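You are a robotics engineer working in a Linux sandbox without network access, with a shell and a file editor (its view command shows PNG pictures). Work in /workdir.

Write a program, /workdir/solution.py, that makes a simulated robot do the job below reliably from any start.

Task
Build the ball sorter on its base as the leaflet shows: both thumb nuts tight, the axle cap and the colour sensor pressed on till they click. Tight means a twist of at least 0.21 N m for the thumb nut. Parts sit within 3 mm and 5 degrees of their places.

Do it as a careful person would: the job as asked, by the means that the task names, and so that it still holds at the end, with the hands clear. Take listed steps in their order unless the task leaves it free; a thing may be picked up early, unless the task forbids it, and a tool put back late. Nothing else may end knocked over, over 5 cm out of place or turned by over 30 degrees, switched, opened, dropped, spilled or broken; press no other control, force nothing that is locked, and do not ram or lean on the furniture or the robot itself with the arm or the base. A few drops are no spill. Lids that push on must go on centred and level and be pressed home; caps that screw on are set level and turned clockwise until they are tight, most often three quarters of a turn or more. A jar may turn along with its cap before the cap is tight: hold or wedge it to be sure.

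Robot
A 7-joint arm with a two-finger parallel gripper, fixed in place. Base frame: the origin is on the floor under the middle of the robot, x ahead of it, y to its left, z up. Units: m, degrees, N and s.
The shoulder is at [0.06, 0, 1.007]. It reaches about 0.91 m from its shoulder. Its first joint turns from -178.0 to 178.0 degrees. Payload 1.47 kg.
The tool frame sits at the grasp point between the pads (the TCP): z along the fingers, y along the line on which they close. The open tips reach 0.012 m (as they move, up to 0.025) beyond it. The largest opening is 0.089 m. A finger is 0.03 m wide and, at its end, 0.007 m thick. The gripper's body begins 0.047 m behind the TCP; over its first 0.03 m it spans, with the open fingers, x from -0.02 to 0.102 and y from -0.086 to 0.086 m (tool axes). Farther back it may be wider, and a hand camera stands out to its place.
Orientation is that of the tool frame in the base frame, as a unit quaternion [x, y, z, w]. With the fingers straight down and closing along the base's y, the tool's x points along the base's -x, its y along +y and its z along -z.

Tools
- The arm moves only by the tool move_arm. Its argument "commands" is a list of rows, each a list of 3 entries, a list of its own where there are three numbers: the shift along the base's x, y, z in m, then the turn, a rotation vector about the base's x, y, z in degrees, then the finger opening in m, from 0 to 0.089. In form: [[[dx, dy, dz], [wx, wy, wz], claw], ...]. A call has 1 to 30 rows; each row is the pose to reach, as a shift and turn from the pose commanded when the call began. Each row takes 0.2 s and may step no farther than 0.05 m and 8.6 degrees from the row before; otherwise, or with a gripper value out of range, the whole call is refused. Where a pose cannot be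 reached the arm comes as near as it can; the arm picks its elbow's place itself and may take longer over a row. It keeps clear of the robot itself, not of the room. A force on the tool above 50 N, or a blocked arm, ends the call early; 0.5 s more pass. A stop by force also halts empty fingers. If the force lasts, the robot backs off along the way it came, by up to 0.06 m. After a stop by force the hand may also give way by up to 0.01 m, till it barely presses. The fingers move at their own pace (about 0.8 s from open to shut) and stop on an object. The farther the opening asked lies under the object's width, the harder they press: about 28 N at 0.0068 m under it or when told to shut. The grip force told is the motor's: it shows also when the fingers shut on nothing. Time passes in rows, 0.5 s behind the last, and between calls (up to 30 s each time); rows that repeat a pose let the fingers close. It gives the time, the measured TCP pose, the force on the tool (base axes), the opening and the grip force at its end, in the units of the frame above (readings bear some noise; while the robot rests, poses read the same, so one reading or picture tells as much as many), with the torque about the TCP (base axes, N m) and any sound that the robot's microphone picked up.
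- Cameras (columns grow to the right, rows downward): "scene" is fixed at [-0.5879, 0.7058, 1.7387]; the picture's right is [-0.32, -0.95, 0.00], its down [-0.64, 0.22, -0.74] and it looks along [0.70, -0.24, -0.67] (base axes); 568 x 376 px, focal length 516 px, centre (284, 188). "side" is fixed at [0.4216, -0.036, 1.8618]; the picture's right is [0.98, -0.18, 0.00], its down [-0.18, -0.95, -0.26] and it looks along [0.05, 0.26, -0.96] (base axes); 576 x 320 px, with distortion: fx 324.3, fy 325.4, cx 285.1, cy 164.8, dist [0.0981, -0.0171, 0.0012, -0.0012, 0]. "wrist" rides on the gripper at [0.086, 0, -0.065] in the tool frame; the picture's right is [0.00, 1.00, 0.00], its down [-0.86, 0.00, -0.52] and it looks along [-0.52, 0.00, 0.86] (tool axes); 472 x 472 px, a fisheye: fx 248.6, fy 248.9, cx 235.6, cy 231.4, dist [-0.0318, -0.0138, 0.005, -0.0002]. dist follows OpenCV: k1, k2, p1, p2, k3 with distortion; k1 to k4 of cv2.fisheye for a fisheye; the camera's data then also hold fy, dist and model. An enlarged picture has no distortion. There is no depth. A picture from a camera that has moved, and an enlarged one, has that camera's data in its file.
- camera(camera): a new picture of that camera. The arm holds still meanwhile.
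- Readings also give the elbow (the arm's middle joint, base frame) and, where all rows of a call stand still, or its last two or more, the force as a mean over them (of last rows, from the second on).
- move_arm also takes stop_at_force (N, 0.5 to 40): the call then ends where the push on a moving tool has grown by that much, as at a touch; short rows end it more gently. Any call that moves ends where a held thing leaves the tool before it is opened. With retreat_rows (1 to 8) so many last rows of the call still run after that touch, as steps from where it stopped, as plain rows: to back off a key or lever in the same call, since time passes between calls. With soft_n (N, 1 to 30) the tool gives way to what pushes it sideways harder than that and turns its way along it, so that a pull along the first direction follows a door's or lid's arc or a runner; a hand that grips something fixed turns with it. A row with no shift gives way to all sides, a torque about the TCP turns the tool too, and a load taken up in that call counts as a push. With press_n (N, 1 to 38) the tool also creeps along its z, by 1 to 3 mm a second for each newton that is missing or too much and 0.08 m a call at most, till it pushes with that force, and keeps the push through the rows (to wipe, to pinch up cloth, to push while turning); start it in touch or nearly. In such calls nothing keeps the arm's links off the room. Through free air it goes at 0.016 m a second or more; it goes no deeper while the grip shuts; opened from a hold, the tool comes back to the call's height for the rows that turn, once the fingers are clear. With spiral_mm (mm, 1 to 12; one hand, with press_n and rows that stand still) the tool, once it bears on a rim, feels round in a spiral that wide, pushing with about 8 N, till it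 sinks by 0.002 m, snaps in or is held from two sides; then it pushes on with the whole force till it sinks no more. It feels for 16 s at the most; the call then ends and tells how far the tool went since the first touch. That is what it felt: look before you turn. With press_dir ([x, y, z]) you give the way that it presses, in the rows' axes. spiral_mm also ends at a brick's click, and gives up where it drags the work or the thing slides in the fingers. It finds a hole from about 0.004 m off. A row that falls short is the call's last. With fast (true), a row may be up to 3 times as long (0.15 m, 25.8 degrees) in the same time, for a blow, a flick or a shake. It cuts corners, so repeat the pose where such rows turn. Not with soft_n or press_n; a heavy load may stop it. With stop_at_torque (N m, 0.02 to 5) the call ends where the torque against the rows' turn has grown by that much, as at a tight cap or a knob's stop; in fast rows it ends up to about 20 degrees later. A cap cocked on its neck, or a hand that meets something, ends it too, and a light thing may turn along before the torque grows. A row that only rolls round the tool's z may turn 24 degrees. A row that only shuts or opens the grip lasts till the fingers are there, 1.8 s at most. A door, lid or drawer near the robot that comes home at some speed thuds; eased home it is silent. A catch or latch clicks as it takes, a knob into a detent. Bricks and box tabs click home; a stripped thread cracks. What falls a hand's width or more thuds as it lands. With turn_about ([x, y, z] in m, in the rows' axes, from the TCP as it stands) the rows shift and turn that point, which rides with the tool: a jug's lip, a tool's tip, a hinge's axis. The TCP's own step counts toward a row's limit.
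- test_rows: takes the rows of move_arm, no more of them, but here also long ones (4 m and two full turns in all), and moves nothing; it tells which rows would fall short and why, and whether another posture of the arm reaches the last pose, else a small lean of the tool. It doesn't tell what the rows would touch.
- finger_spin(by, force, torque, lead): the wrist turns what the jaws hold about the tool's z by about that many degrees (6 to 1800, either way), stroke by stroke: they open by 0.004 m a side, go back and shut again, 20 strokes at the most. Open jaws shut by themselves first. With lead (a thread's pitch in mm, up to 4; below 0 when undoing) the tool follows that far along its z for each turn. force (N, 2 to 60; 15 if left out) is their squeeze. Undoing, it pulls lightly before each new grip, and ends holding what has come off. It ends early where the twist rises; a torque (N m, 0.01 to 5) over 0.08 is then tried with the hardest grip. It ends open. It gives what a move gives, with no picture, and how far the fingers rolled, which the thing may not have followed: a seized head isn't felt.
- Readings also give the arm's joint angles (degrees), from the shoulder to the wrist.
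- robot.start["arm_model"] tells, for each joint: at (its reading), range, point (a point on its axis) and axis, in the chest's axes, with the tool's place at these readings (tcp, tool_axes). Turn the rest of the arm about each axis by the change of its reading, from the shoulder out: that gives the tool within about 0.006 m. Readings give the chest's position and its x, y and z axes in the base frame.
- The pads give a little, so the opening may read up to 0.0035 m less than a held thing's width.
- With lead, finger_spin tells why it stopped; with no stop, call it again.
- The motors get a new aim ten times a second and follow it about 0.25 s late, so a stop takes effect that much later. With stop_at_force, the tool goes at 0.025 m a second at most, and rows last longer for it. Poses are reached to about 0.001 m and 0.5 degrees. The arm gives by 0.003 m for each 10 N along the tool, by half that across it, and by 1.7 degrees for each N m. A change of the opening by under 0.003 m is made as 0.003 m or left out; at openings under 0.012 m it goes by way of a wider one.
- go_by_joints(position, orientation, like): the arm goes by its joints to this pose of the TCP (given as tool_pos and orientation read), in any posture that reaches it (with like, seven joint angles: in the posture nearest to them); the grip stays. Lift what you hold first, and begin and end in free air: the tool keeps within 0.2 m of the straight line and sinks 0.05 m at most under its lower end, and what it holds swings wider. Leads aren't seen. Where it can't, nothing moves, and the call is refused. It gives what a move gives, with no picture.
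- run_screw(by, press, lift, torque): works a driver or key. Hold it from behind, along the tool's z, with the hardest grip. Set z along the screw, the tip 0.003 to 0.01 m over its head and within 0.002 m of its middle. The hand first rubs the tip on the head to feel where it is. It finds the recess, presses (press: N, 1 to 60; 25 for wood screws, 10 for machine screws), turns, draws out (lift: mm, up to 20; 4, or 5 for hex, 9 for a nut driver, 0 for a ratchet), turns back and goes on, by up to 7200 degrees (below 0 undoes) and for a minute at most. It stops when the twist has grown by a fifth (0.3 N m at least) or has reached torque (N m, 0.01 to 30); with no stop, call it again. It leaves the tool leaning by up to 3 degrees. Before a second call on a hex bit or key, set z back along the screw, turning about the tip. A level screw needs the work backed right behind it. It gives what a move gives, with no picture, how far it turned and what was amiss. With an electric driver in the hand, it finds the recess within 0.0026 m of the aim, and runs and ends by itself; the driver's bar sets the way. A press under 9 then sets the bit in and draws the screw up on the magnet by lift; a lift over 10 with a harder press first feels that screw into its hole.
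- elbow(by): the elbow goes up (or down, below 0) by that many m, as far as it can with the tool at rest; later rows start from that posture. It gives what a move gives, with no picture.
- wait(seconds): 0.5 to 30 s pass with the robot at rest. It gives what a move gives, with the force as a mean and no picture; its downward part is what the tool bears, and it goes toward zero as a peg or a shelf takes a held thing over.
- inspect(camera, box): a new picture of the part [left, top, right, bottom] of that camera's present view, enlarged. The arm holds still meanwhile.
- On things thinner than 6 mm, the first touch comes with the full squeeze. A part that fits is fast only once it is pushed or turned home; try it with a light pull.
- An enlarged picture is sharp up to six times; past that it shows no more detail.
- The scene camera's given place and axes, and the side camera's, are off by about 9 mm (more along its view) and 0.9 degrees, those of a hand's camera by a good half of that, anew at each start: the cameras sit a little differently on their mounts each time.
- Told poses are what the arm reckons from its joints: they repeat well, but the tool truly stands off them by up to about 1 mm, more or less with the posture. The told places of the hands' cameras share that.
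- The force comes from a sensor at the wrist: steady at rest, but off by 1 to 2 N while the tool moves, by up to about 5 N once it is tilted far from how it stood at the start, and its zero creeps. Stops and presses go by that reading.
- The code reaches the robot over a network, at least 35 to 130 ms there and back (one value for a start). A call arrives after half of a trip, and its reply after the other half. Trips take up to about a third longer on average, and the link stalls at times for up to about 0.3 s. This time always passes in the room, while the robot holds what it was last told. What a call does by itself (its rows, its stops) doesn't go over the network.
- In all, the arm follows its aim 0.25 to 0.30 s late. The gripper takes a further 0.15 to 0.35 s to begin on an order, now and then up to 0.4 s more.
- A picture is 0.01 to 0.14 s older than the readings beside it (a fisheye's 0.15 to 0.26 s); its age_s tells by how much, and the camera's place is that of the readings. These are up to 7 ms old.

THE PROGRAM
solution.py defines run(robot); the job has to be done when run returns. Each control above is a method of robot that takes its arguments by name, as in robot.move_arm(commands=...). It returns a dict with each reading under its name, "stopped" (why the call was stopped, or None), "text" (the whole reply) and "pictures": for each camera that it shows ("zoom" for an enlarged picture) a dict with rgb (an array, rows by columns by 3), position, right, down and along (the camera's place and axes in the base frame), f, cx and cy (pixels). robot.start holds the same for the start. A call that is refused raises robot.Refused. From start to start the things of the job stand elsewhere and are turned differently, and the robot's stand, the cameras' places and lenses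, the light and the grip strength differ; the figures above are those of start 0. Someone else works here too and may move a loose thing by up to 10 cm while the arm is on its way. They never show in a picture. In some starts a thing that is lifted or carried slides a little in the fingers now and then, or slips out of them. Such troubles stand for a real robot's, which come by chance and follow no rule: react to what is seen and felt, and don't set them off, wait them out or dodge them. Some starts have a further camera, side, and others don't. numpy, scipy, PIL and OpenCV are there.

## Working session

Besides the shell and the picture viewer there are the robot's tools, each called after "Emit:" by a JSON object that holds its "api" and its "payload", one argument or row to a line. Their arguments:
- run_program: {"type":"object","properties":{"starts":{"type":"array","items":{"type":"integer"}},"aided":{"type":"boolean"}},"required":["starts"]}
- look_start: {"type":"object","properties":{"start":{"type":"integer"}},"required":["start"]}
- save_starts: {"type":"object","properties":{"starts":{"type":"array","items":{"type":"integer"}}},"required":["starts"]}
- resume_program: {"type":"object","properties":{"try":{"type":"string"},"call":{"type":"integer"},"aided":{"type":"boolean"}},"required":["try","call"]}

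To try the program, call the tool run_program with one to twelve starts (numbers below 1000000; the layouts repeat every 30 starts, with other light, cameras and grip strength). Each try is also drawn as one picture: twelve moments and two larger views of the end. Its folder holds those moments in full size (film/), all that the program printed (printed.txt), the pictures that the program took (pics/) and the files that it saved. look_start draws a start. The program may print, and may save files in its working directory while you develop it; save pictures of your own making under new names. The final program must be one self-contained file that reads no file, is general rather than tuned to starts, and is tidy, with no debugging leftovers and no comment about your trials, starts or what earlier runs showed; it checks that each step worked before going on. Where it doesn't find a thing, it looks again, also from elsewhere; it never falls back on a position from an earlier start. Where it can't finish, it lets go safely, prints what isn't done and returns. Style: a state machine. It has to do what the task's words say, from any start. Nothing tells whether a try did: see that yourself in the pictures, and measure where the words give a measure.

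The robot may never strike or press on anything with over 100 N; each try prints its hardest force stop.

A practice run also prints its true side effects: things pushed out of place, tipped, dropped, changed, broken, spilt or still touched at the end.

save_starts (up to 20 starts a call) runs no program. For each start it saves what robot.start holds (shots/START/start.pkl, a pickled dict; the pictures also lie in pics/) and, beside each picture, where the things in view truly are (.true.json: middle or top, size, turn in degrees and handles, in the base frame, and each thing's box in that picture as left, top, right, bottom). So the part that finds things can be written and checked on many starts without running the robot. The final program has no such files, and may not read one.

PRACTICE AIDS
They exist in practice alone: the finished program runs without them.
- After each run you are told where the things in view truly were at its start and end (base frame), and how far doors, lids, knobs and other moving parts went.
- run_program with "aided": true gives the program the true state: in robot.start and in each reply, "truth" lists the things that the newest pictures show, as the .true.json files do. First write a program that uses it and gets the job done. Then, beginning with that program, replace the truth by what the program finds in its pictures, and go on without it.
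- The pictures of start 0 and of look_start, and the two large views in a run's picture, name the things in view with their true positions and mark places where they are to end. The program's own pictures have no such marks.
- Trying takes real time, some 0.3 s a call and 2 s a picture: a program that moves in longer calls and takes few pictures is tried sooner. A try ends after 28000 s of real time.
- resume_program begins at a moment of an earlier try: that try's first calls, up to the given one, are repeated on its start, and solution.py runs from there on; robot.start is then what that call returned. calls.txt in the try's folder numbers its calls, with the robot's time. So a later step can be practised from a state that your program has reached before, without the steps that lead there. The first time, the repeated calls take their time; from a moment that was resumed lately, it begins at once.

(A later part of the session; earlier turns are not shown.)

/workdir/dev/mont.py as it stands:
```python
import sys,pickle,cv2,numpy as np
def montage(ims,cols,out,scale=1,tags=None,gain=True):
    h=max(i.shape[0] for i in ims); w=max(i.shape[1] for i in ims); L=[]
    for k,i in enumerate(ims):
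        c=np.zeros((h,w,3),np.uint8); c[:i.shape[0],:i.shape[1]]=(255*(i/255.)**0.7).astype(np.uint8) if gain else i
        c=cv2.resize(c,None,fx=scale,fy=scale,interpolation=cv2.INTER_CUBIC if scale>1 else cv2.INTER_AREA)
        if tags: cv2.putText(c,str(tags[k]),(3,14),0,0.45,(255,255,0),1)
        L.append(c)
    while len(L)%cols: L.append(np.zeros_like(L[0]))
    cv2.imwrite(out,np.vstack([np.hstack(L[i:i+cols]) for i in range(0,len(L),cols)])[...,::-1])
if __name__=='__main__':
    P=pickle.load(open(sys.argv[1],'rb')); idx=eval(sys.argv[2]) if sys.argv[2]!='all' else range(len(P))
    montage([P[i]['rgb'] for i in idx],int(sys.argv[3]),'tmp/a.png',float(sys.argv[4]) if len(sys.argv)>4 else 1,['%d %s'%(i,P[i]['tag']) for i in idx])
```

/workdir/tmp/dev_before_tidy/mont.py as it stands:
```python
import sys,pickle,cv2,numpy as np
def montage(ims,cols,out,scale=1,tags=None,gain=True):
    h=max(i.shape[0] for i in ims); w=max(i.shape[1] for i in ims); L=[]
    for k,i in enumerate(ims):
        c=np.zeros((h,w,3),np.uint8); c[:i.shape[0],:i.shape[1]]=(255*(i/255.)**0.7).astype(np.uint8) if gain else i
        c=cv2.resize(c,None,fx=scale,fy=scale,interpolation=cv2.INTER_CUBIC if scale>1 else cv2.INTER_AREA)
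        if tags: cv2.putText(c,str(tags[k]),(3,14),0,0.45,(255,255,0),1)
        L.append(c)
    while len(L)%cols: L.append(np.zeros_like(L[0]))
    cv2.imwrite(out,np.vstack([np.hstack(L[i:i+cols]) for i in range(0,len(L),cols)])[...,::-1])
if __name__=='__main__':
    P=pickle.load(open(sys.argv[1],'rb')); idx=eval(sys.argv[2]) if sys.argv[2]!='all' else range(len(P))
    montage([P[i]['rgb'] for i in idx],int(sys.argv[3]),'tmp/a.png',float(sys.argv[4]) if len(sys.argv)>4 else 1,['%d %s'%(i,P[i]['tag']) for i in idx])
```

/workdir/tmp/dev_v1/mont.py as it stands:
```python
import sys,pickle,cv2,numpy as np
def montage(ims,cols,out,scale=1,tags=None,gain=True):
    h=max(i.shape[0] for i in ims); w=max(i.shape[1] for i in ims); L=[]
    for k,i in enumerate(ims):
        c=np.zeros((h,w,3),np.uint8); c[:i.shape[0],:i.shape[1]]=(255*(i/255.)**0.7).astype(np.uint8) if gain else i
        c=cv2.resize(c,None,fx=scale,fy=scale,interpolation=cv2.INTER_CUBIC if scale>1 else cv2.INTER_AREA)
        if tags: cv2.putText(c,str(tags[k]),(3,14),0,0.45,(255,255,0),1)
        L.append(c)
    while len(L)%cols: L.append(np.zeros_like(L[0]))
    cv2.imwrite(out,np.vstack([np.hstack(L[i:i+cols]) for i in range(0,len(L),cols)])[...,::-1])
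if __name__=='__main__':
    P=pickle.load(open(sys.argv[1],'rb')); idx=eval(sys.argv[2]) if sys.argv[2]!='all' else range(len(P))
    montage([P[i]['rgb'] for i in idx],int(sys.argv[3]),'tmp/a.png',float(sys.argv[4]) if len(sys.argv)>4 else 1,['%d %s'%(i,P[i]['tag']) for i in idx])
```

```bash
cd /workdir && cat dev/job.py
```

```text
from functools import partial
from plan import *

TABLE_HEIGHT = 0.74
NUT_TORQUE, NUT_PITCH, NUT_TRAVEL = 0.3, 1.25, 0.007
PROBES = ((-1, 0), (1, 0), (0, 1), (0, -1), (-2, 0), (2, 0))
LAYING_TURNS = (90, -90, 60, -60, 120, -120, 30, -30)
CALIBRATION_VIEWS = ((-130, -20, 0.36), (-60, 20, 0.33), (0, 0, 0.30), (60, -15, 0.33), (130, 20, 0.36))
TRIES_PER_STEP, SEARCHES_PER_LOSS = 16, 5


class GiveUp(Exception):
    """The job can't be taken further."""


class Job:
    """The state machine: each state is a method that returns the next state."""

    def __init__(self, robot):
        self.robot = robot
        self.arm = Arm(robot)
        self.eye = Eye(robot, self.arm)
        self.room = self.step = self.part = self.grasp = self.held = self.goal = None
        self.last_seen, self.entry = None, 0.0
        self.tries = self.searches = self.jams = 0
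        self.failed_grasps, self.used_clearings, self.hemmed, self.redone = [], [], [], []
        self.felt_home = self.finished = False

    def run(self):
        state = self.find_base
        state = resume(self) or state  #D
        while state:
            try:
                state = state()
            except Dropped:
                state = self.recover

    # Moving and looking

    def go(self, T):
        """Travels over everything to T; tells whether it got there."""
        arm = self.arm
        for retry in (False, True):
            if retry or (arm.tangled() and not arm.load):
                log(self, 'unwind', arm.joints)  #D
                arm.unwind()
            cloud = hand_cloud(round(max(arm.opening, arm.claw), 3))
            if arm.load:
                cloud = np.vstack([cloud, apply(self.held, self.part.kind.rough.cloud(0.004))])
            path = [arm.aim] + sweep(arm.aim, T)
            if self.room:
                path = route(arm.aim, T, cloud, self.room.relief(), arm.load)
            up = straight(arm.aim, path[0], 0.025) if path[0][2, 3] > arm.aim[2, 3] + 0.002 else []
            down = straight(path[-1], T, 0.02) + [T] if path[-1][2, 3] > T[2, 3] + 0.001 else []
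            if not any(arm.follow(leg) for leg in (up, path[1:] + path[-1:], down)):
                return True
            log(self, 'go failed', arm.reply['stopped'], delta(T, arm.pose), arm.joints)  #D
            if not reachable(T):
                break
        return False

    def view(self, point, distance, half, turn=0.0, slope=0.0):
        """Goes to look at a point; the picture spans `half` to either side of it."""
        relief = self.room and self.room.relief()
        self.go(self.eye.vantage(point, distance, turn, slope,
                                 lambda T: not relief or relief.gap(apply(T, hand_cloud(WIDE)), 25) > 0.015))
        return self.eye.look(point, half)

    def view_table(self, turn=0.0):
        across = np.linspace(0.46, -0.46, 5)
        return [self.view(apply(self.room.base, (x, y, -BASE_HEIGHT)), 0.44, 0.21, turn)
                for y, row in ((0.13, across), (-0.13, across[::-1])) for x in row]

    def view_part(self, point, kind, all_round):
        """A picture from above and a slanting one, or three of these."""
        half = max(0.07, 0.65 * kind.size.max())
        pictures = [self.view(point, 0.30, max(half, 0.14))]
        for turn in (0, 110, -110) if all_round else (0,):
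            pictures.append(self.view(point, 0.16 + half, half, turn, 38 if all_round else 30))
        return pictures

    def sight_base(self, picture):
        """Corrects the base's pose by a picture taken close to it."""
        room, shape = self.room, self.room.assembly()
        before = room.base  #D
        level = raised(room.base, room.table + BASE_HEIGHT - room.base[2, 3])
        fit = partial(refine, [picture], shape, spread=(1, 1, 1, 0, 0, 0.2), reaches=(6, 4, 3, 2))
        room.base = fit(level)
        score = support(picture, shape, room.base)
        if score < 0.62:
            turned = [about(pose(self.arm.pose[:3, 3]), pose(yaw=yaw)) @ level for yaw in range(-3, 4)]
            farther = [fit(T) for _, T in search(picture, shape, turned, 0.012, 0.0006)[:1]]
            room.base = next((T for T in farther if support(picture, shape, T) > max(score + 0.06, 0.5)), room.base)
        self.note = 'base ' + delta(before, room.base) + ' %.2f %.2f' % (score, support(picture, shape, room.base))  #D

    def sight_held(self):
        """Measures how the part sits in the fingers; tells whether it could."""
        room, kind = self.room, self.part.kind
        middle = apply(self.arm.pose, (0, 0, 0.02) if kind is DECK else apply(self.held, kind.middle))
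        picture = self.eye.look(middle, np.clip(0.7 * kind.size.max(), 0.025, 0.075))
        expected, pads = picture.tool @ self.held, picture.tool @ pose((0, 0, tip_length(self.arm.opening) - 0.008))
        whole = len(picture.outline(kind.rough, expected, 4)[0])
        picture.blockers = picture.blockers + [room.assembly().triangles(room.base)]
        score, T = find_held(picture, kind, expected, pads)
        log(self, 'held', delta(pads, T @ inverse(expected) @ pads), 'sup', ' '.join('%.2f' % a for a, _ in picture.stages), true(self, picture, kind, T))  #D
        keep(self, 'held', [picture], [(kind.shape, T)])  #D
        if len(picture.outline(kind.rough, expected, 4)[0]) < 0.6 * whole or score < 0.2:
            return False
        self.held = inverse(picture.tool) @ T
        return True

    def over_goal(self, height, opening):
        """The upright tool pose with the fingertips at that height in the fitted part, closing along it."""
        T = self.room.base @ self.goal
        tips = apply(T, (0, 0, height + tip_length(opening)))
        yaws = [bearing(tips)] if self.step.kind.round else [heading(T[:, 1]), heading(-T[:, 1])]
        return min((hand_pose(tips, yaw) for yaw in yaws), key=lambda T: abs(wrist_turn(T)))

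    # States: getting ready

    def find_base(self):
        """Looks for the base, first where the scene camera points and then to either side."""
        self.arm.unwind()
        scene = Picture(self.robot.start["pictures"]["scene"])
        ahead = bearing(scene.on_plane(scene.centre, TABLE_HEIGHT))
        for offset in (0, 25, -25, 50, -40):
            point = polar(0.55, ahead + offset, TABLE_HEIGHT + BASE_HEIGHT)
            picture = self.view(point, 0.55, 0.36)
            score, base = search(picture, BASE, [pose(point, yaw) for yaw in range(0, 360, 4)], 0.25, 0.0028)[0]
            base = refine([picture], BASE, base, (20, 20, 5, 0, 0, 5))
            if score > 0.55 and support(picture, BASE, base) > 0.5:
                self.calibrate(base)
                return self.survey
        raise GiveUp("the base was not found")

    def calibrate(self, base):
        """Learns the camera's seat from five views of the base, and the base's height from a light touch."""
        arm, eye = self.arm, self.eye
        middle, pictures = apply(base, BASE_MIDDLE), []
        for turn, pitch, distance in CALIBRATION_VIEWS:
            self.go(eye.stand(middle, distance, bearing(middle) + turn, pitch))
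            pictures.append(eye.look(middle, 0.14))
        base = eye.calibrate(pictures, BASE, base, 10)
        seen = base[2, 3]  #D
        bare = hand_pose(apply(base, (0, -0.125, tip_length(0))), heading(-base[:3, 1]) + 90)
        self.go(raised(bare, 0.16))
        arm.grip(0)
        arm.line(raised(bare, 0.006))
        if arm.line(raised(bare, -0.006), 0.0007, stop_at_force=3):
            base[2, 3] = arm.pose[2, 3] - tip_length(0)
        log(self, 'touch %.4f seen %.4f' % (base[2, 3], seen))  #D
        arm.rise(0.02)
        close = eye.look(apply(arm.pose, (0, 0, 0.05)), 0.08)
        arm.line(raised(bare, 0.16))
        arm.grip(WIDE)
        pickle.dump([{a: v for a, v in p.__dict__.items() if a not in ('tone', 'maps')} for p in pictures + [close]] + [base.copy(), eye.correction], open('cal.pkl', 'wb'))  #D
        base = eye.calibrate(pictures + [close], BASE, base, 0.15)
        log(self, 'cal', base[:3, 3].round(4), (eye.correction[:3, 3] * 1000).round(1), [round(support(p, BASE, base), 2) for p in pictures])  #D
        self.room = Room(base, Palette(pictures, base))

    def survey(self):
        """Finds the leaflet, the loose parts and the deck plate's stand."""
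        room = self.room
        picture = self.view(apply(room.base, (0, 0.17, 0)), 0.55, 0.36)
        guesses = [room.base @ pose((x, 0.22, -BASE_HEIGHT), yaw) for x in (-0.1, 0, 0.1) for yaw in range(-12, 13, 2)]
        _, leaflet = search(picture, LEAFLET, guesses, 0.08, 0.002)[0]
        room.leaflet = refine([picture], LEAFLET, leaflet, (10, 10, 0, 0, 0, 2))
        pictures = self.view_table()
        room.observe(pictures)
        room.trace_stand(pictures)
        log(self, 'survey', len(room.loose()), len(room.spots), 'min %.2f' % min(s.score for s in room.loose()))  #D
        if DEV.get('study'): return study(self)  #D
        return self.next_step

    def next_step(self):
        """Takes up the first step of the leaflet that is not done."""
        checkpoint(self)  #D
        self.step = next((step for step in STEPS if step not in self.room.fitted), None)
        self.tries = self.searches = 0
        self.failed_grasps, self.used_clearings = [], []
        self.felt_home, self.finished, self.arm.heard = False, False, ""
        self.last_seen = self.room.base[:3, 3]
        self.hemmed = hemmed_in(self.room) if self.step and self.step.kind is DECK else []
        if self.hemmed: log(self, 'hemmed', [s.kind.name for s in self.hemmed])  #D
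        if DEV.get('until', 99) <= len(self.room.fitted): return None  #D
        return self.locate if self.step else self.review

    # States: finding and taking a part

    def candidates(self):
        """The parts to deal with: first any that this step would hem in, then those that it calls for."""
        loose = sorted(self.room.loose(), key=lambda s: (not s.free, s.upright, radius(s.middle)))
        early = [s for s in loose if s.kind is not self.step.kind and any(map(s.overlaps, self.hemmed))]
        return early * (self.tries < TRIES_PER_STEP / 2) + [s for s in loose if s.kind is self.step.kind]

    def candidates_near(self, point):
        return [s for s in self.candidates() if s.near(point, 0.03)]

    def locate(self):
        """Looks closely at the part."""
        room = self.room
        self.tries += 1
        if self.tries > TRIES_PER_STEP:
            raise GiveUp("no try at it succeeded")
        if not self.candidates():
            return self.search
        kind, point = self.candidates()[0].kind, self.candidates()[0].middle
        self.last_seen = point
        self.arm.claw = WIDE
        pictures = self.view_part(point, kind, kind in room.upset)
        room.observe(pictures)
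        if kind in room.upset and not any(s.score > SURE for s in self.candidates_near(point)):
            room.hunt(pictures, kind, point, 0.05)
        self.part = next(iter(self.candidates_near(point)), None)
        keep(self, 'locate', pictures, [(s.kind.shape, s.pose) for s in room.loose()])  #D
        if self.part is None:
            log(self, 'not there')  #D
            return self.locate
        log(self, 'at', self.part.middle.round(3), 'tilt %.0f' % slant(self.part.pose[2, 2]), 'free' * self.part.free, [(s.kind.name, round(float(s.score), 2)) for spot in room.spots if self.part in spot for s in spot], true(self, pictures[0], kind, self.part.pose))  #D
        if self.part.kind is self.step.kind and self.step.met(inverse(room.place(self.step)) @ self.part.pose):
            self.goal = inverse(room.base) @ self.part.pose
            room.forget(self.part)
            return self.secure
        return self.choose_grasp

    def search(self):
        """Looks for a lost part: by turns where it last was and on the base, then all over the table."""
        room, kind = self.room, self.step.kind
        self.searches += 1
        self.arm.claw = WIDE
        room.upset.add(kind)
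        point = self.last_seen if self.searches % 2 else apply(room.base, BASE_MIDDLE)
        pictures = [self.view(point, 0.42, 0.22), self.view(point, 0.42, 0.22, 40 * self.searches % 120, 20)]
        room.observe(pictures)
        keep(self, 'search', pictures, [(s.kind.shape, s.pose) for s in room.loose()])  #D
        lost = [other for other in dict.fromkeys(room.wanted()) if other in room.upset and room.misses(other, LIKELY)]
        if lost:
            pictures = [self.view(point, 0.33, 0.15, turn, slope) for turn, slope in ((0, 0), (100, 20), (-100, 20))]
            seats = [room.place(self.step) if self.goal is None else room.base @ self.goal]
            for other in lost:
                room.hunt(pictures, other, point, 0.13, seats * (other is kind))
            keep(self, 'hunt', pictures, [(s.kind.shape, s.pose) for s in room.loose()])  #D
        if room.misses(kind, LIKELY) or self.searches > 1:
            room.observe(self.view_table(turn=wrap(60 * self.searches, 180)))
        if room.misses(kind) and self.felt_home and self.secured():
            room.fitted[self.step] = self.goal
            return self.next_step
        log(self, 'search', [(s.middle.round(3), round(slant(s.pose[2, 2])), s.free, round(float(s.score), 2)) for s in self.candidates()])  #D
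        if not self.candidates() and self.searches >= SEARCHES_PER_LOSS:
            raise GiveUp("it was not found")
        return self.locate

    def recover(self):
        """Takes stock after a part has slipped out of the fingers."""
        arm, room = self.arm, self.room
        log(self, 'DROPPED at', (inverse(room.base) @ arm.pose @ self.held)[:3, 3].round(3), arm.reply['stopped'])  #D
        fell = apply(arm.pose @ self.held, self.part.kind.middle)
        self.last_seen = np.r_[fell[:2], fell[2] - room.relief().gap(fell[None], 6)]
        room.upset |= {self.part.kind} | {s.kind for s in room.loose() if s.near(self.last_seen, 0.1)}
        self.felt_home, self.searches = False, 0
        arm.rise(0.05)
        return self.search

    def grasps_for(self, part, purpose):
        """The grasps that serve to "fit" a part, to "move" it or to "turn" it, less those that have failed twice."""
        room, kind = self.room, part.kind
        tight, others = room.relief(part, [part]), room.relief(part)
        if purpose == "fit":
            fitting = partial(placing, kind, room.place(self.step), relief=others)
            options = grasps(part, kind.grips, fitting, tight, others)
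        elif purpose == "move":
            options = grasps(part, kind.all_grips, partial(laying, kind), tight, others)
        else:
            options = pinches(part, tight, others)
        return [grasp for grasp in options if self.failures(grasp) < 2]

    def failures(self, grasp):
        return sum(map(grasp.resembles, self.failed_grasps))

    def choose_grasp(self):
        """Prefers a grasp that takes the part to its place; else one to right it, clear a neighbour away or turn it."""
< truncated lines 282-367 >
...[2]) < 0.7)) @ local
        for point in room.clearings(arm.pose[:3, 3], self.used_clearings)[:200]:
            tools = [(turn, pose(point, bearing(point) + turn) @ local) for turn in LAYING_TURNS]
            best = cheapest((cost + abs(abs(turn) - 90) / 30 + abs(wrist_turn(T) - wrist_turn(arm.pose)) / 400, T)
                            for turn, T in tools if relief.gap(apply(T @ self.held, kind.shape.cloud()), 12) > -0.002
                            if (cost := hand_cost(T, width + RELEASE_PLAY, relief, relief)) is not None)
            if best and self.go(raised(best[1], 0.02)):
                break
        else:
            raise GiveUp("there is no room to set it down")
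        above = raised(best[1], 0.004)
        arm.follow(straight(arm.aim, above, 0.004) + straight(above, best[1], 0.001), stop_at_force=4)
        left = Sighting(kind, arm.pose @ self.held, FOUND * 1.1, True)
        log(self, 'laid', kind.name, 'tilt %.0f lean %.0f' % (slant(left.pose[2, 2]), slant(-arm.pose[2, 2])), delta(best[1], arm.pose), (arm.reply['stopped'] or '')[:30])  #D
        arm.grip(width + RELEASE_PLAY)
        room.record([left])
        arm.rise(kind.size.max() / 2 + 0.03)
        if not (left.upright and self.part.upright):
            room.upset.add(kind)
        left.free = kind is DECK
        self.used_clearings.append(point)
        self.failed_grasps = []
        return self.locate

    # States: fitting a part

    def carry(self):
        """Brings the part over its place; where the hand would not fit in there, it is put down for a new grasp."""
        room, kind, relief = self.room, self.step.kind, self.room.relief()
        held = self.grasp.held if np.allclose(self.held, self.grasp.held, atol=0.0015) else self.held
        way = placing(kind, room.place(self.step), held, self.grasp.width, relief)
        if way is None:
            return self.lay_down
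        self.goal = inverse(room.base) @ way[1]
        self.entry = max(-relief.gap(apply(way[1], kind.shape.cloud()), 2), 0)
        return self.aim if self.go(raised(way[1] @ inverse(self.held), self.entry + 0.014)) else self.lay_down

    def aim(self):
        """Sees the held part and its place from one spot."""
        arm, kind, before = self.arm, self.step.kind, self.held
        for _ in range(3):
            if self.sight_held():
                break
            arm.rise(0.025)
        picture = self.eye.look(apply(arm.pose, (0, 0, 0.02)), max(0.08, 0.5 * kind.size.max()))
        picture.blockers = picture.blockers + [kind.rough.triangles(picture.tool @ self.held)]
        self.sight_base(picture)
        keep(self, 'hover', [picture], [(self.room.assembly(), self.room.base)])  #D
        change = inverse(before) @ self.held
        if np.linalg.norm(change[:3, 3]) > 0.004 or slant(change[2, 2]) > 3:
            self.tries += 1
            return self.carry if self.tries < TRIES_PER_STEP / 2 else self.lay_down
        return self.insert

    def thread(self):
        """The last of the part's way, which it is screwed rather than pushed."""
        return NUT_TRAVEL if self.step.finish == "screw" else 0

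    def home(self):
        """The tool's pose when the part is as far down as it can be pushed."""
        return raised(self.room.base @ self.goal @ inverse(self.held), self.thread())

    def seated(self):
        slack = 0.0028 if self.step.finish == "click" else 0.0015
        return self.clicked() or self.arm.pose[2, 3] - self.home()[2, 3] < slack

    def lower(self, home, start):
        """Goes down from a height over `home` till the part bears, slowly where it enters and where it lands."""
        entered, light = max(start - 0.01, 0.005), self.step.finish == "rest"
        pace, force = (0.002, 4) if self.step.kind is DECK else (0.004, 12)
        heights = np.r_[np.arange(start, entered, -0.0015), np.arange(entered, 0.005, -pace),
                        np.arange(min(start, 0.005), 0 if light else -0.016, -0.0012), [0.0] * light]
        self.arm.follow([raised(home, height) for height in heights], stop_at_force=force)

    def insert(self):
        """Lowers the part; a gear that lands on the other's teeth is rocked into mesh."""
        arm, goal, home = self.arm, self.room.base @ self.goal, self.home()
        entry = self.entry - self.thread()
        arm.line(raised(home, entry + 0.006))
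        self.lower(home, entry + 0.004)
        log(self, 'insert entry %.1f' % (entry * 1000), delta(home, arm.pose), 'F', arm.reply['wrist_force'], (arm.reply['stopped'] or '')[:20], self.note)  #D
        if not self.seated() and self.step.kind is SMALL_GEAR:
            rocking = (0, 3, 6, 9, 6, 3, 0, -3, -6, -9, -6, -3, 0, 0)
            arm.press(6, [about(goal, pose(yaw=yaw)) @ arm.aim for yaw in rocking])
            log(self, 'twist', delta(home, arm.pose))  #D
        return self.wiggle if self.step.kind is DECK else self.probe

    def wiggle(self):
        """Works the deck plate down in small circles, too lightly to tip it in the fingers."""
        arm = self.arm
        for force, widest in ((4, 1.5), (5, 2.0), (6, 2.0), (6, 3.0)):
            if self.seated():
                break
            circles = [apply(pose(yaw=30 * k), (widest * MM * min(k / 8, 1), 0, 0)) for k in range(27)]
            arm.press(force, [pose(shift) @ arm.aim for shift in circles] + [arm.aim] * 2)
            log(self, 'wiggle', delta(self.home(), arm.pose), arm.reply['wrist_force'], arm.reply['ft_torque'])  #D
        return self.feel

    def probe(self):
        """Where the part bears too soon, tries again a little to each side, first where the hand gave way to."""
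        arm, home = self.arm, self.home()
        sides = [apply(pose(yaw=heading(home[:, 1]) + 90), (x * MM, y * MM, 0)) for x, y in PROBES]
        drift = (arm.pose - home)[:3, 3] * (1, 1, 0)
        for side in [unit(drift) * 1.7 * MM] * bool(np.linalg.norm(drift) > 0.7 * MM) + sides:
            if self.seated():
                break
            beside, height = pose(side) @ home, arm.pose[2, 3] - home[2, 3] + 0.003
            arm.follow([raised(arm.aim, 0.003), raised(beside, height), raised(beside, height)])
            self.lower(beside, height)
            log(self, 'probe', (side @ home[:3, :2] * 1000).round(1), delta(home, arm.pose))  #D
        return self.release if self.seated() and np.linalg.norm((arm.pose - home)[:2, 3]) < 2 * MM else self.feel

    def feel(self):
        """Looks whether the part is home, before and after feeling round in a spiral; else lifts it off again."""
        arm = self.arm
        for spiral in (False, True):
            if spiral:
                arm.press(12, spiral_mm=3)
                log(self, 'spiral', delta(self.home(), arm.pose))  #D
            self.sight_held()
            offset = inverse(self.home() @ self.held) @ arm.pose @ self.held
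            log(self, 'offset', delta(np.eye(4), offset))  #D
            if self.clicked() or (offset[2, 3] < 0.003 and slant(offset[2, 2]) < 5):
                return self.release
            if slant(offset[2, 2]) > 3.5:
                break
        self.jams += 1
        arm.rise(self.entry + 0.014 - min(offset[2, 3], arm.pose[2, 3] - self.home()[2, 3]), 0.008)
        return self.carry if self.jams < 3 else self.lay_down

    def release(self):
        """Opens the fingers a little and lifts them off the part."""
        self.felt_home = True
        self.arm.grip(self.grasp.width + RELEASE_PLAY)
        self.arm.rise(self.step.kind.size[2] + 0.03)
        return self.secure

    def clicked(self):
        return self.step.finish == "click" and ("snap" in self.arm.heard or "click" in self.arm.heard)

    def secured(self):
        return self.step.finish is None or self.finished or self.clicked()

    def secure(self):
        """Branches to what the step still needs."""
        finishes = {"screw": self.screw, "click": self.press, "rest": self.settle}
        return self.verify if self.secured() else finishes[self.step.finish]

    def screw(self):
        """Spins a thumb nut down till the twist says that it is tight."""
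        arm, grip = self.arm, NUT.grips[0]
        home = self.over_goal(grip.low * MM, grip.width * MM)
        arm.claw = grip.width * MM + PICK_PLAY
        if DEV.get('noscrew'): self.room.fitted[self.step] = self.goal; return self.next_step  #D
        if not self.go(raised(home, 0.04)) or arm.line(raised(home, NUT_TRAVEL), 0.004, stop_at_force=6):
            return self.verify
        for _ in range(8):
            stopped = arm.note(self.robot.finger_spin(by=1800, force=15, torque=NUT_TORQUE, lead=NUT_PITCH))
            log(self, 'spin', delta(home, arm.pose), arm.reply.get('fingers rolled'), stopped)  #D
            arm.claw = min(arm.opening, WIDE)
            self.finished = "torque" in (stopped or "")
            if self.finished:
                break
            arm.line(pose(np.r_[(home - arm.pose)[:2, 3], max((home - arm.pose)[2, 3], 0)]) @ arm.pose)
            if stopped:
                arm.follow(sweep(arm.aim, raised(home, (arm.aim - home)[2, 3])))
        arm.rise(0.045)
        return self.verify

    def press(self):
        """Presses the part on with the shut fingertips."""
        arm = self.arm
        top = self.over_goal(self.step.kind.grips[0].high * MM, 0)
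        self.go(raised(top, 0.035))
        arm.grip(0)
        arm.line(raised(top, -0.004), 0.002, stop_at_force=5)
        for force in (15, 25, 36):
            if not self.clicked():
                arm.press(force)
                log(self, 'press', force, delta(top, arm.pose))  #D
        arm.rise(0.04)
        arm.grip(0.04)
        return self.verify

    def settle(self):
        """Pushes the feed tube's foot up to its peg and wipes it flat, so that it does not tip under the hopper."""
        arm, room = self.arm, self.room
        relief = room.relief(plus=[Sighting(self.step.kind, room.base @ self.goal)])
        behind = room.base @ room.carrier(self.step) @ seat(x=-15, z=5)
        tools = [behind @ pose(turn=(roll, 0, 0)) @ pose(turn=(0, -12, 0)) @ hand_pose((-0.015, 0, tip_length(0)), yaw)
                 for roll in (0, 10, -10, 20, -20, 30, -30) for yaw in (0, 180)]
        best = cheapest((cost + slant(-T[2, 2]) / 8, T) for T in tools
                        if (cost := hand_cost(T, 0, relief, relief)) is not None)
        log(self, 'settle', best and 'cost %.1f lean %.0f roll %.0f' % (best[0], slant(-best[1][2, 2]), wrist_turn(best[1])))  #D
        if best:
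            start = raised(best[1], 0.0035)
            arm.grip(0)
            if self.go(raised(start, 0.09)) and not arm.line(start, 0.005, stop_at_force=6):
                arm.line(about(behind, seat(x=9)) @ start, 0.0005, stop_at_force=3)
                log(self, 'pushed', delta(behind, arm.pose @ inverse(start) @ behind), (arm.reply['stopped'] or '')[:20])  #D
                wipe = [about(behind, seat(x=x, z=z)) @ arm.aim
                        for x, z in ((0, 0), (2.5, 0), (2.5, -2), (-1, -3.5), (-4, -3.5))]
                arm.follow([T for A, B in zip(wipe, wipe[1:]) for T in straight(A, B, 0.0006)])
            arm.line(raised(start, 0.09))
        self.finished, arm.claw = True, WIDE
        self.go(raised(self.over_goal(self.step.kind.size[2], WIDE), 0.04))
        return self.verify

    def verify(self):
        """Looks whether the part sits at its place, and goes on only if it does and is secured."""
        room, kind = self.room, self.step.kind
        picture = self.eye.look(apply(room.base @ self.goal, kind.middle), max(0.09, 0.6 * kind.size.max()))
        hand = picture.blockers
        picture.blockers = hand + [kind.rough.triangles(room.base @ self.goal)]
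        self.sight_base(picture)
        picture.blockers = hand + [room.assembly().triangles(room.base)]
        goal = room.base @ self.goal
        fits = [goal] + [T for _, T in search(picture, kind.rough, [goal], 0.004, 0.0005)]
        lean = 2 if self.step.finish == "rest" else 0
        doubt = (1, 1, 0, lean, lean, 2 if kind.period else 0)
        fits = [polish([picture], kind, T, doubt, pose(T[:3, 3])) for T in fits]
        T = max(fits, key=lambda T: support(picture, kind.shape, T))
        keep(self, 'verify', [picture], [(kind.shape, T)])  #D
        log(self, 'verify', delta(goal, T), 'sup %.2f' % support(picture, kind.shape, T), true(self, picture, kind, T))  #D
        if lean and 1.8 < slant(T[2, 2]) < 7 and self.tries < 4:
            self.tries += 1
            return self.settle
        in_place = support(picture, kind.shape, T) > 0.33 and self.step.met(inverse(goal) @ T)
        if not (in_place and self.secured() or self.clicked()):
            self.last_seen = goal[:3, 3]
            return self.search
        if kind in (FEED, HOPPER): report(self)  #D
        room.fitted[self.step] = inverse(room.base) @ T if in_place else self.goal
        room.upset -= {kind} - set(room.wanted())
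        self.goal = None
        return self.next_step

    def review(self):
        """Looks the finished sorter over and goes back, once, to any part that no longer shows at its place."""
        room = self.room
        self.arm.claw = WIDE
        picture = self.view(apply(room.base, BASE_MIDDLE) + (0, 0, 0.05), 0.33, 0.15, 0, 25)
        self.sight_base(picture)
        keep(self, 'review', [picture], [(room.assembly(), room.base)])  #D
        hand, gone = picture.blockers, []
        for step, T in room.fitted.items():
            shape = step.kind.shape
            picture.blockers = hand + [other.kind.rough.triangles(room.base @ U)
                                       for other, U in room.fitted.items() if other is not step]
            log(self, 'review', step.kind.name, len(picture.outline(shape, room.base @ T, 3)[0]), '%.2f' % support(picture, shape, room.base @ T), '%.2f' % support(picture, shape, nudge(picture, step.kind, room.base @ T, 0.002)))  #D
            if len(picture.outline(shape, room.base @ T, 3)[0]) > 100 and step not in self.redone:
                if support(picture, shape, nudge(picture, step.kind, room.base @ T, 0.002)) < 0.2:
                    gone.append(step)
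        report(self, 'end', None)  #D
        for step in gone:
            del room.fitted[step]
        self.redone += gone
        return self.next_step if gone else None

    def let_go(self):
        """Frees the hand of whatever it holds and lifts it clear."""
        try:
            if self.arm.load:
                self.lay_down()
        except (GiveUp, Dropped):
            self.arm.grip(self.arm.opening + PICK_PLAY)
        self.arm.unwind()


def run(robot):
    job = Job(robot)
    try:
        job.run()
        print("The ball sorter is built.")
    except Exception as reason:
        print(f"Stopped: {reason!r}")
        print("Not done:", ", ".join(kind.name for kind in job.room.wanted()) if job.room else "all of it")
        import traceback; traceback.print_exc()  #D
        job.let_go()
```

```bash
cd /workdir && grep -n -A22 "DROPPED" runs/043_start79/log.txt | cut -c1-260 | head -60; ls runs/043_start79/dbg | grep -E "search|hunt"; sed -n 280,370p dev/job.py
```

```text
20:  241 small gear: DROPPED at [-0.043 -0.022  0.121] stopped in row 7: the held thing left the tool; the commanded pose is now the measured one
21-  320 small gear: search []
22-  418 small gear: search []
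23-  469 small gear: unwind [49.2, 27.7, -69.9, 98.6, 15.7, 71.9, 85.1]
24-  516 small gear: search []
25-  611 small gear: search [(array([ 0.529, -0.053,  0.753]), 178, True, 0.37)]
26-  659 small gear: at [ 0.529 -0.053  0.754] tilt 177 free [('small gear', 0.28)] 
27-  659 small gear: grasp small gear move w 32 cost 29.2 lean 16 roll 119
28-  696 small gear: pre (-2.5 -3.4 -0.1 | 0.0 -0.0 6.7) sup 0.23 J [-24.2, 10.4, 20.6, 136.0, -35.1, 28.2, -94.3]
29-  713 small gear: laid small gear tilt 102 lean 60 (0.0 -0.3 0.1 | -0.0 0.1 0.2) 
30-  740 small gear: at [0.477 0.285 0.75 ] tilt 0  [('small gear', 0.58)] 
31-  740 small gear: grasp small gear fit w 15 cost 3.2 lean 0 roll 4
32-  773 small gear: pre (0.4 -0.8 0.0 | 0.0 0.0 -0.0) sup 0.65 J [31.9, 20.1, 2.5, 119.8, -1.6, 40.3, -3.6]
33-  784 small gear: held (0.5 0.7 0.0 | 0.0 -0.1 0.5) sup 0.60 0.60 0.60 
34-  795 small gear: insert entry 16.5 (0.6 0.2 0.0 | -0.2 0.1 -0.1) F [0.1, 0.8, 1.3] stopped in row 22: t base (-0.2 0.1 -0.1 | 0.0 0.0 -0.0) 0.76 0.76
35-  798 small gear: verify (0.2 -0.3 0.0 | 0.0 0.0 -0.1) sup 0.58 
36-  808 red chute: at [0.453 0.064 0.769] tilt 0  [('red chute', 0.74)] 
37-  808 red chute: grasp red chute fit w 24 cost 2.1 lean 0 roll -21
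38-  814 red chute: pre (-0.1 0.1 0.0 | 0.0 0.0 -0.0) sup 0.85 J [15.7, -2.0, -6.3, 142.0, -0.4, 40.0, 21.0]
39-  824 red chute: held (-0.6 0.8 0.0 | -0.0 -0.2 0.1) sup 0.79 0.79 
40-  831 red chute: insert entry 15.0 (-0.2 0.2 -0.0 | 0.0 -0.1 0.1) F [0.5, 0.6, 1.2] stopped in row 19: t base (-0.2 -0.4 -0.2 | 0.0 0.0 0.1) 0.59 0.59
41-  834 red chute: verify (-0.1 -0.5 0.0 | 0.0 0.0 0.1) sup 0.74 
42-  844 green chute: at [0.544 0.168 0.769] tilt 0  [('green chute', 0.71)] 
015_smallgear_search.jpg
015_smallgear_search.pkl
016_smallgear_search.jpg
016_smallgear_search.pkl
017_smallgear_hunt.jpg
017_smallgear_hunt.pkl
018_smallgear_hunt.jpg
018_smallgear_hunt.pkl
019_smallgear_hunt.jpg
019_smallgear_hunt.pkl
020_smallgear_search.jpg
020_smallgear_search.pkl
021_smallgear_search.jpg
021_smallgear_search.pkl
022_smallgear_hunt.jpg
022_smallgear_hunt.pkl
023_smallgear_hunt.jpg
023_smallgear_hunt.pkl
024_smallgear_hunt.jpg
024_smallgear_hunt.pkl
025_smallgear_search.jpg
025_smallgear_search.pkl
026_smallgear_search.jpg
026_smallgear_search.pkl
027_smallgear_hunt.jpg
027_smallgear_hunt.pkl
028_smallgear_hunt.jpg
028_smallgear_hunt.pkl
029_smallgear_hunt.jpg
029_smallgear_hunt.pkl
030_smallgear_search.jpg
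030_smallgear_search.pkl
031_smallgear_search.jpg
031_smallgear_search.pkl
032_smallgear_hunt.jpg
032_smallgear_hunt.pkl
033_smallgear_hunt.jpg
033_smallgear_hunt.pkl
034_smallgear_hunt.jpg
034_smallgear_hunt.pkl
    def choose_grasp(self):
        """Prefers a grasp that takes the part to its place; else one to right it, clear a neighbour away or turn it."""
        room, part = self.room, self.part
        if drag_due(self): return self.drag  #D
        neighbours = [s for s in room.loose() if s is not part and s.near(part.middle, 0.1)]
        neighbours.sort(key=lambda s: np.linalg.norm(s.middle - part.middle))
        plans = [(part, "fit")] if part.upright and part.kind is self.step.kind else []
        plans += [(s, "move") for s in [part] + neighbours] + [(part, "turn")]
        if topple_due(self): plans = [(part, "move")] + plans  #D
        for target, purpose in plans:
            options = self.grasps_for(target, purpose)
            if options:
                self.part, self.grasp = target, min(options, key=lambda grasp: grasp.cost + 2 * self.failures(grasp))
                log(self, 'grasp', target.kind.name, purpose, 'w %.0f cost %.1f lean %.0f roll %.0f' % (self.grasp.width * 1000, self.grasp.cost, slant(-self.grasp.tool[2, 2]), wrist_turn(self.grasp.tool)))  #D
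                return partial(self.pick, self.carry if purpose == "fit" else self.lay_down)
        log(self, 'no grasp')  #D
        self.failed_grasps = []
        seen_all_round = part.kind in room.upset
        room.upset.add(part.kind)
        return self.drag if seen_all_round else self.locate

    def drag(self):
        """Draws a part that no grasp gets at into more room."""
        arm, way = self.arm, dragging(self.part, self.room)
        log(self, 'drag', way and '%.1f %s' % (way[0], delta(*way[1])))  #D
        if way:
            start, end = way[1]
            arm.grip(0)
            if self.go(raised(start, 0.03)):
                arm.line(raised(start, -0.008), 0.002, stop_at_force=3)
                arm.press(6)
                arm.line(raised(end, (arm.aim - end)[2, 3]), 0.002, stop_at_force=10)
                log(self, 'dragged', delta(end, arm.pose), arm.reply['wrist_force'], arm.reply['stopped'])  #D
                arm.rise(0.04)
        return self.search

    def pick(self, then):
        """Checks from right above that the part is still there, grasps it, checks the width and lifts it."""
        arm, room, part, grasp = self.arm, self.room, self.part, self.grasp
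        arm.claw = min(grasp.width + PICK_PLAY, WIDE)
        top = apply(part.pose, part.kind.shape.points)[:, 2].max()
        height = top + 0.02 - apply(grasp.tool, hand_cloud(0.03))[:, 2].min()
        if not self.go(raised(grasp.tool, height)):
            return self.miss
        picture = self.eye.look(apply(grasp.tool, (0, 0, 0.02)), 0.07)
        seen = nudge(picture, part.kind, part.pose)
        keep(self, 'pregrasp', [picture], [(part.kind.shape, seen)])  #D
        log(self, 'pre', delta(part.pose, seen), 'sup %.2f' % support(picture, part.kind.shape, seen), 'J', arm.joints)  #D
        if support(picture, part.kind.shape, seen) < 0.2:
            self.failed_grasps.append(grasp)
            return self.locate
        tool = seen @ inverse(part.pose) @ grasp.tool
        if arm.follow(straight(raised(tool, height - 0.005), tool, 0.004) + [tool], stop_at_force=6):
            log(self, 'blocked', arm.reply['stopped'], delta(tool, arm.pose))  #D
            arm.line(raised(tool, height))
            return self.miss
        arm.grip(0)
        if abs(arm.opening - grasp.width) > 0.003:
            log(self, 'wrong width %.4f' % arm.opening, delta(tool, arm.pose))  #D
            arm.grip(max(grasp.width, arm.opening) + PICK_PLAY)
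            arm.line(raised(tool, height))
            return self.miss
        arm.load, self.jams, self.felt_home = arm.opening, 0, False
        self.held = pose((inverse(arm.pose) @ tool)[:3, 3] * (1, 0, 1)) @ grasp.held
        if arm.line(raised(arm.aim, 0.02), 0.005, stop_at_force=min(7 + 4 * len(self.failed_grasps), 20)):
            log(self, 'stuck', arm.reply['stopped'], delta(tool, arm.pose))  #D
            arm.line(tool, 0.005, stop_at_force=6)
            arm.grip(grasp.width + RELEASE_PLAY)
            arm.line(raised(tool, height))
            return self.miss
        room.forget(part)
        if topple_due(self): topple(self)  #D
        return then

    def miss(self):
        """Notes a grasp that failed and may have upset the part."""
        self.failed_grasps.append(self.grasp)
        self.room.upset.add(self.part.kind)
        return self.locate

    def lay_down(self):
        """Sets the held part down in a clearing: upright if the hand can turn it so, else crosswise to the arm."""
        arm, room, kind = self.arm, self.room, self.part.kind
        relief, width = room.relief(), self.grasp.width
        way = laying(kind, self.held, width)
        local = way[1] if way else raised(hand_pose((0, 0, 0), 0), 0.04)
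        axis = (local @ self.held)[:3, 2]
        local = pose(yaw=-heading(axis) * (abs(axis[2]) < 0.7)) @ local
        for point in room.clearings(arm.pose[:3, 3], self.used_clearings)[:200]:
            tools = [(turn, pose(point, bearing(point) + turn) @ local) for turn in LAYING_TURNS]
            best = cheapest((cost + abs(abs(turn) - 90) / 30 + abs(wrist_turn(T) - wrist_turn(arm.pose)) / 400, T)
```

```bash
cd /workdir && cat dev/room.py
```

```text
from itertools import product
from find import *

STAND_HEIGHT = 0.014
WORK_AREA = (0.5, 0.17)
ROOM_CORNER, WALL_HEIGHT = (0.6, 0.44), 1.5


class Relief:
    """The height of the things on the table and of the two walls at its back and its right end, on a grid of 1 mm."""
    SIZE = 1700

    def __init__(self, base, floor, clouds):
        self.origin, self.floor = base[:2, 3] - self.SIZE / 2 * MM, floor
        heights = np.full((self.SIZE, self.SIZE), WALL_HEIGHT, np.float32)
        indoors = apply(base, rectangle(4, 4, 0) + (*ROOM_CORNER, 0) - (2, 2, 0))
        cv2.fillConvexPoly(heights, ((indoors[:, :2] - self.origin) / MM).astype(np.int32)[:, ::-1].copy(), floor)
        self.heights, self.distances = {0: heights.ravel()}, None
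        for cloud in clouds:
            np.maximum.at(self.heights[0], self.cells(cloud), cloud[:, 2].astype(np.float32))

    def cells(self, points):
        return ((points[:, :2] - self.origin) / MM).astype(int).clip(0, self.SIZE - 1) @ (self.SIZE, 1)

    def above(self, point, half, height):
        """A grid of points round the given one, from the table up to `height` over the things near."""
        grid = np.mgrid[-half:half:0.005, -half:half:0.005, 0.005:0.2:0.005].reshape(3, -1).T
        grid += (*point[:2], self.floor)
        return grid[grid[:, 2] < self.tops(12)[self.cells(grid)] + min(height, 0.04)]

    def room(self, point):
        """How far the point is from anything that stands on the table."""
        if self.distances is None:
            bare = (self.heights[0] < self.floor + MM).reshape(self.SIZE, -1)
            self.distances = cv2.distanceTransform(bare.view(np.uint8), cv2.DIST_L2, 3).ravel() * MM
        return self.distances[self.cells(point[None])[0]]

    def tops(self, margin):
        """For each cell, the greatest height within `margin` mm."""
        if margin not in self.heights:
            form = cv2.MORPH_ELLIPSE if margin > 1 else cv2.MORPH_RECT
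            reach = cv2.getStructuringElement(form, (2 * margin + 1,) * 2)
            self.heights[margin] = cv2.dilate(self.heights[0].reshape(self.SIZE, -1), reach).ravel()
        return self.heights[margin]

    def gap(self, points, margin):
        """How far the points could sink before one of them meets a thing that is grown sideways by `margin` mm."""
        return float(np.min(points[:, 2] - self.tops(margin)[self.cells(points)]))


@dataclass(eq=False)
class Sighting:
    """A loose part; it is `free` where it lies on something other than the table, at any height and slant."""
    kind: Kind
    pose: np.ndarray
    score: float = 0.0
    free: bool = False

    @property
    def middle(self):
        return apply(self.pose, self.kind.middle)

    @property
    def upright(self):
        return self.pose[2, 2] > 0.94

    def grounded(self, floor):
        """The same sighting set flat on the floor, if it very nearly lies so."""
        down = min(self.kind.footings @ self.pose[:3, :3].T, key=lambda down: down[2])
        T = about(pose(self.middle), pose(turn=np.degrees(np.cross(down, (0, 0, -1))))) @ self.pose
        gap = apply(T, self.kind.shape.points)[:, 2].min() - floor
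        return Sighting(self.kind, raised(T, -gap), self.score) if slant(-down[2]) < 7 and abs(gap) < 0.002 else self

    def near(self, point, distance):
        return np.linalg.norm(self.middle - point) < distance

    def overlaps(self, other):
        widths = self.kind.size[:2].min() + other.kind.size[:2].min()
        return np.linalg.norm((self.middle - other.middle)[:2]) < 0.35 * widths


class Room:
    """What is known of the table: the base with the parts fitted so far, the leaflet and the loose parts.

    A spot is a place where something lies; it lists the parts that this may be, the likeliest first.
    Parts stand upright, unless their kind is among the `upset`.
    """

    def __init__(self, base, palette):
        self.base, self.palette = base, palette
        self.table = base[2, 3] - BASE_HEIGHT
        self.leaflet = None
        self.fitted = {}
        self.spots, self.upset = [], set()
        self.stand = np.zeros((0, 3))

    def wanted(self):
        return [step.kind for step in STEPS if step not in self.fitted]

    def carrier(self, step):
        """The pose on the base of what the step's part goes onto."""
        return next((T for other, T in self.fitted.items() if other.kind is step.carrier), np.eye(4))

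    def place(self, step):
        """Where the step's part belongs; the small gear is turned to mesh with the large one."""
        place = self.carrier(step) @ step.place
        if step.kind is SMALL_GEAR:
            large = next(T for other, T in self.fitted.items() if other.kind is LARGE_GEAR)
            tooth = wrap(heading(large[:, 0]) - 90, LARGE_GEAR.period) / LARGE_GEAR.period
            place = pose(place[:3, 3], (0.5 - tooth) * SMALL_GEAR.period - 90)
        return self.base @ place

    def assembly(self):
        return sum((step.kind.rough.moved(T) for step, T in self.fitted.items()), BASE)

    def fixtures(self):
        leaflet = [] if self.leaflet is None else [(LEAFLET, self.leaflet)]
        return [(BASE, self.base)] + leaflet + [(step.kind.rough, self.base @ T) for step, T in self.fitted.items()]

    def relief(self, without=None, plus=()):
        """The height map of all that is known, `without` one sighting's spot and `plus` further sightings."""
        sightings = [s for spot in self.spots if without not in spot for s in spot if s.score > 0.8 * spot[0].score]
        things = self.fixtures() + [(s.kind.shape, s.pose) for s in sightings + list(plus)]
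        return Relief(self.base, self.table, [apply(T, shape.cloud()) for shape, T in things] + [self.stand])

    def scenery(self, picture):
        """The pixels taken up by the sorter and the leaflet."""
        return grown(silhouette(picture, np.vstack([shape.triangles(T) for shape, T in self.fixtures()])), 2)

    def judge(self, pictures, scenery, kind, T, free):
        """Fits a guess to all pictures that show it; its score is None where none does."""
        scores = [rate(p, self.palette, kind, T, known) for p, known in zip(pictures, scenery)]
        views = [p for p, score in zip(pictures, scores) if score is not None]
        if len(views) > 1:
            T = refit(views, kind, T, free)
            scores = [None if score is None else rate(p, self.palette, kind, as_seen(p, kind, T), known)
                      for p, known, score in zip(pictures, scenery, scores)]
        scores = [score for score in scores if score is not None]
        return Sighting(kind, T, np.mean(scores) if scores else None, free)

    def observe(self, pictures):
        """Brings the spots that the pictures show up to date."""
        scenery = [self.scenery(p) for p in pictures]
        unseen, sightings = [], []
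        for spot in self.spots:
            again = [self.judge(pictures, scenery, s.kind, s.pose, s.free) for s in spot]
            if again[0].score is None:
                unseen.append(spot)
            else:
                sightings += again
        for picture, known in zip(pictures, scenery):
            masks, clear = self.palette.masks(picture), ~known & ~grown(screened(picture), 3)
            for kind in dict.fromkeys(self.wanted()):
                for rest in kind.rests if kind in self.upset else kind.rests[:1]:
                    rest = raised(rest, self.table + (STAND_HEIGHT / 2 if kind is DECK else 0))
                    level = np.quantile(apply(rest, kind.shape.points)[:, 2], (0, 1)) @ (0.3, 0.7)
                    for point in blobs(picture, masks[kind.colour] & clear, masks["table"], kind, level):
                        sightings += [self.judge(pictures, scenery, kind, T, kind is DECK)
                                      for T in fit_near(picture, kind, point, rest)
                                      if (rate(picture, self.palette, kind, T, known) or 0) > FOUND / 2]
        self.spots = unseen
        self.record(sightings)

    def plausible(self, sighting):
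        """Tells whether a part can be there: over the table, not sunk in it or in the base, not behind the leaflet."""
        x, y, z = apply(inverse(self.base) @ sighting.pose, sighting.kind.rough.cloud(0.004)).T
        floor = np.where((np.abs(x) < 0.125) & (np.abs(y - BASE_MIDDLE[1]) < 0.11), 0, -BASE_HEIGHT)
        across, behind, _ = apply(inverse(self.leaflet), sighting.middle)
        return (abs(x.mean()) < 0.68 and -0.32 < y.mean() < ROOM_CORNER[1] and np.mean(z < floor - 0.003) < 0.2
                and (abs(across) > 0.24 or behind < 0.01))

    def record(self, sightings):
        """Sorts new sightings into spots; these replace old spots at the same places, unless they are much weaker."""
        sightings, fresh = [s for s in sightings if (s.score or 0) > FOUND * 0.7 and self.plausible(s)], []
        for s in sorted(sightings, key=lambda s: -s.score):
            spot = next((spot for spot in fresh if spot[0].overlaps(s)), None)
            if spot is None:
                fresh.append([s])
            elif all(other.kind is not s.kind for other in spot) and s.score > 0.6 * spot[0].score:
                spot.append(s)
        fresh = [new for new in fresh
                 if not any(new[0].overlaps(old[0]) and new[0].score < 0.8 * old[0].score for old in self.spots)]
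        self.spots = fresh + [old for old in self.spots if not any(new[0].overlaps(old[0]) for new in fresh)]

    def strange(self, picture, kind):
        """Weighs each pixel by whether an edge there may be a lost part's: of its colour, and of no known thing."""
        pixel = pixel_size(picture, picture.on_plane(picture.size / 2, self.table))
        known = np.zeros(picture.rgb.shape[:2], bool)
        for shape, T in [(self.assembly(), self.base)] + [(s.kind.rough, s.pose) for s in self.loose()]:
            u, v = picture.outline(shape, T, 3)[2].round().astype(int).T
            known[v, u] = True
        hidden = screened(picture) | silhouette(picture, LEAFLET.triangles(self.leaflet))
        coloured = grown(self.palette.masks(picture)[kind.colour], 0.002 / pixel) & ~grown(hidden, 4)
        return (coloured * np.where(grown(known, 0.0018 / pixel), 0.25, 1)).astype(np.float32)

    def hunt(self, pictures, kind, point, span, seats=()):
        """Looks for a part that may have come down near the point in any attitude, on or against other things."""
        doubtful = [spot for spot in self.spots if spot[0].kind is kind and spot[0].score < SURE
                    and np.linalg.norm((spot[0].middle - point)[:2]) < span]
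        self.spots = [spot for spot in self.spots if spot not in doubtful]
        relief, scenery = self.relief(), [self.scenery(p) for p in pictures]
        focus = [self.strange(p, kind) for p in pictures]
        places = likely_points(pictures, focus, kind, relief.above(point, span, 0.6 * kind.size.max()))
        places += [apply(T, kind.middle) for T in seats if np.linalg.norm((T[:3, 3] - point)[:2]) < span]
        guesses = [*seats, *(T for place in places for T in fit_any(pictures, focus, kind, place))]
        sightings = [self.judge(pictures, scenery, kind, T, True) for T in guesses]
        cloud = kind.rough.cloud(0.004)
        sightings = [s for s in sightings if (s.score or 0) > FOUND * 1.3 and self.plausible(s)
                     and relief.gap(apply(s.pose, cloud), 3) < 0.005 and novelty(pictures, focus, kind, s.pose) > 0.5
                     and all(s.score > spot[0].score + 0.06 for spot in doubtful if spot[0].overlaps(s))]
        self.debug = sightings  #D
        self.spots += doubtful
        best = max(sightings, key=lambda s: s.score, default=None)
        if best:
            beaten = doubtful + [spot for spot in self.spots if spot[0].score < LIKELY]
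            self.spots = [spot for spot in self.spots if not (spot in beaten and spot[0].overlaps(best))]
            self.spots.append([best.grounded(self.table)])

    def clearings(self, near, used):
        """Places on the table with room round them, the best first; those near a `used` one come late."""
        relief, places = self.relief(), []
        for x, y in product(*(np.arange(-half, half + 0.001, 0.02) for half in WORK_AREA)):
            point = np.r_[apply(self.base, (x, y, 0))[:2], self.table]
            cost = 0.06 * np.linalg.norm(point - near) + max(abs(radius(point) - 0.48) - 0.08, 0)
            cost += 0.05 * sum(np.linalg.norm(point - other) < 0.07 for other in used)
            places.append((cost - min(relief.room(point), 0.12), point))
        return [point for _, point in sorted(places, key=lambda place: place[0])]

    def loose(self):
        """The sightings that best account for all parts not yet fitted."""
        kinds = self.wanted()
        table = [[next((s for s in spot if s.kind is kind and s.score > FOUND), None) for spot in self.spots]
                 for kind in kinds]
        scores = np.array([[s.score if s else 0 for s in row] for row in table]).reshape(len(kinds), -1)
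        return [table[i][j] for i, j in zip(*linear_sum_assignment(-scores)) if table[i][j]]

    def misses(self, kind, score=FOUND):
        """Tells whether fewer parts of that kind are seen so well than are still needed."""
        return sum(s.kind is kind and s.score > score for s in self.loose()) < self.wanted().count(kind)

    def forget(self, sighting):
        self.spots = [spot for spot in self.spots if sighting not in spot]

    def trace_stand(self, pictures):
        """Notes the wooden bars that the deck plate lies on."""
        parts = [s.kind.rough.triangles(s.pose) for spot in self.spots for s in spot]
        for picture in pictures:
            known = self.scenery(picture) | grown(silhouette(picture, np.vstack(parts + picture.blockers)), 4)
            wood = self.palette.masks(picture)["orange"] & ~known
            pixels = np.argwhere(cv2.erode(wood.view(np.uint8), np.ones((3, 3), np.uint8)))[:, ::-1]
            self.stand = np.vstack([self.stand, picture.on_plane(pixels, self.table + STAND_HEIGHT)])
```

```bash
cd /workdir && cat dev/show.py; python3 dev/show.py 043_start79 015_,016_,017_,018_,019_,032_,033_,034_,035_ 3 0.6 9; ls runs/043_start79/dbg | sed -n 30,75p | grep jpg
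```

```text
import sys,glob,cv2,os
sys.path.insert(0,'/workdir/dev')
from mont import montage
run=sys.argv[1]; fs=[]
for pat in sys.argv[2].split(','): fs+=sorted(glob.glob(f'/workdir/runs/{run}/dbg/*{pat}*.jpg'))
fs=fs[:int(sys.argv[5]) if len(sys.argv)>5 else 12]
montage([cv2.imread(f)[...,::-1] for f in fs],int(sys.argv[3]) if len(sys.argv)>3 else 4,'/workdir/tmp/a.png',float(sys.argv[4]) if len(sys.argv)>4 else 0.7,[os.path.basename(f)[:-4] for f in fs],gain=False)
015_smallgear_search.jpg
016_smallgear_search.jpg
017_smallgear_hunt.jpg
018_smallgear_hunt.jpg
019_smallgear_hunt.jpg
020_smallgear_search.jpg
021_smallgear_search.jpg
022_smallgear_hunt.jpg
023_smallgear_hunt.jpg
024_smallgear_hunt.jpg
025_smallgear_search.jpg
026_smallgear_search.jpg
027_smallgear_hunt.jpg
028_smallgear_hunt.jpg
029_smallgear_hunt.jpg
030_smallgear_search.jpg
031_smallgear_search.jpg
032_smallgear_hunt.jpg
033_smallgear_hunt.jpg
034_smallgear_hunt.jpg
035_smallgear_locate.jpg
036_smallgear_locate.jpg
037_smallgear_locate.jpg
```

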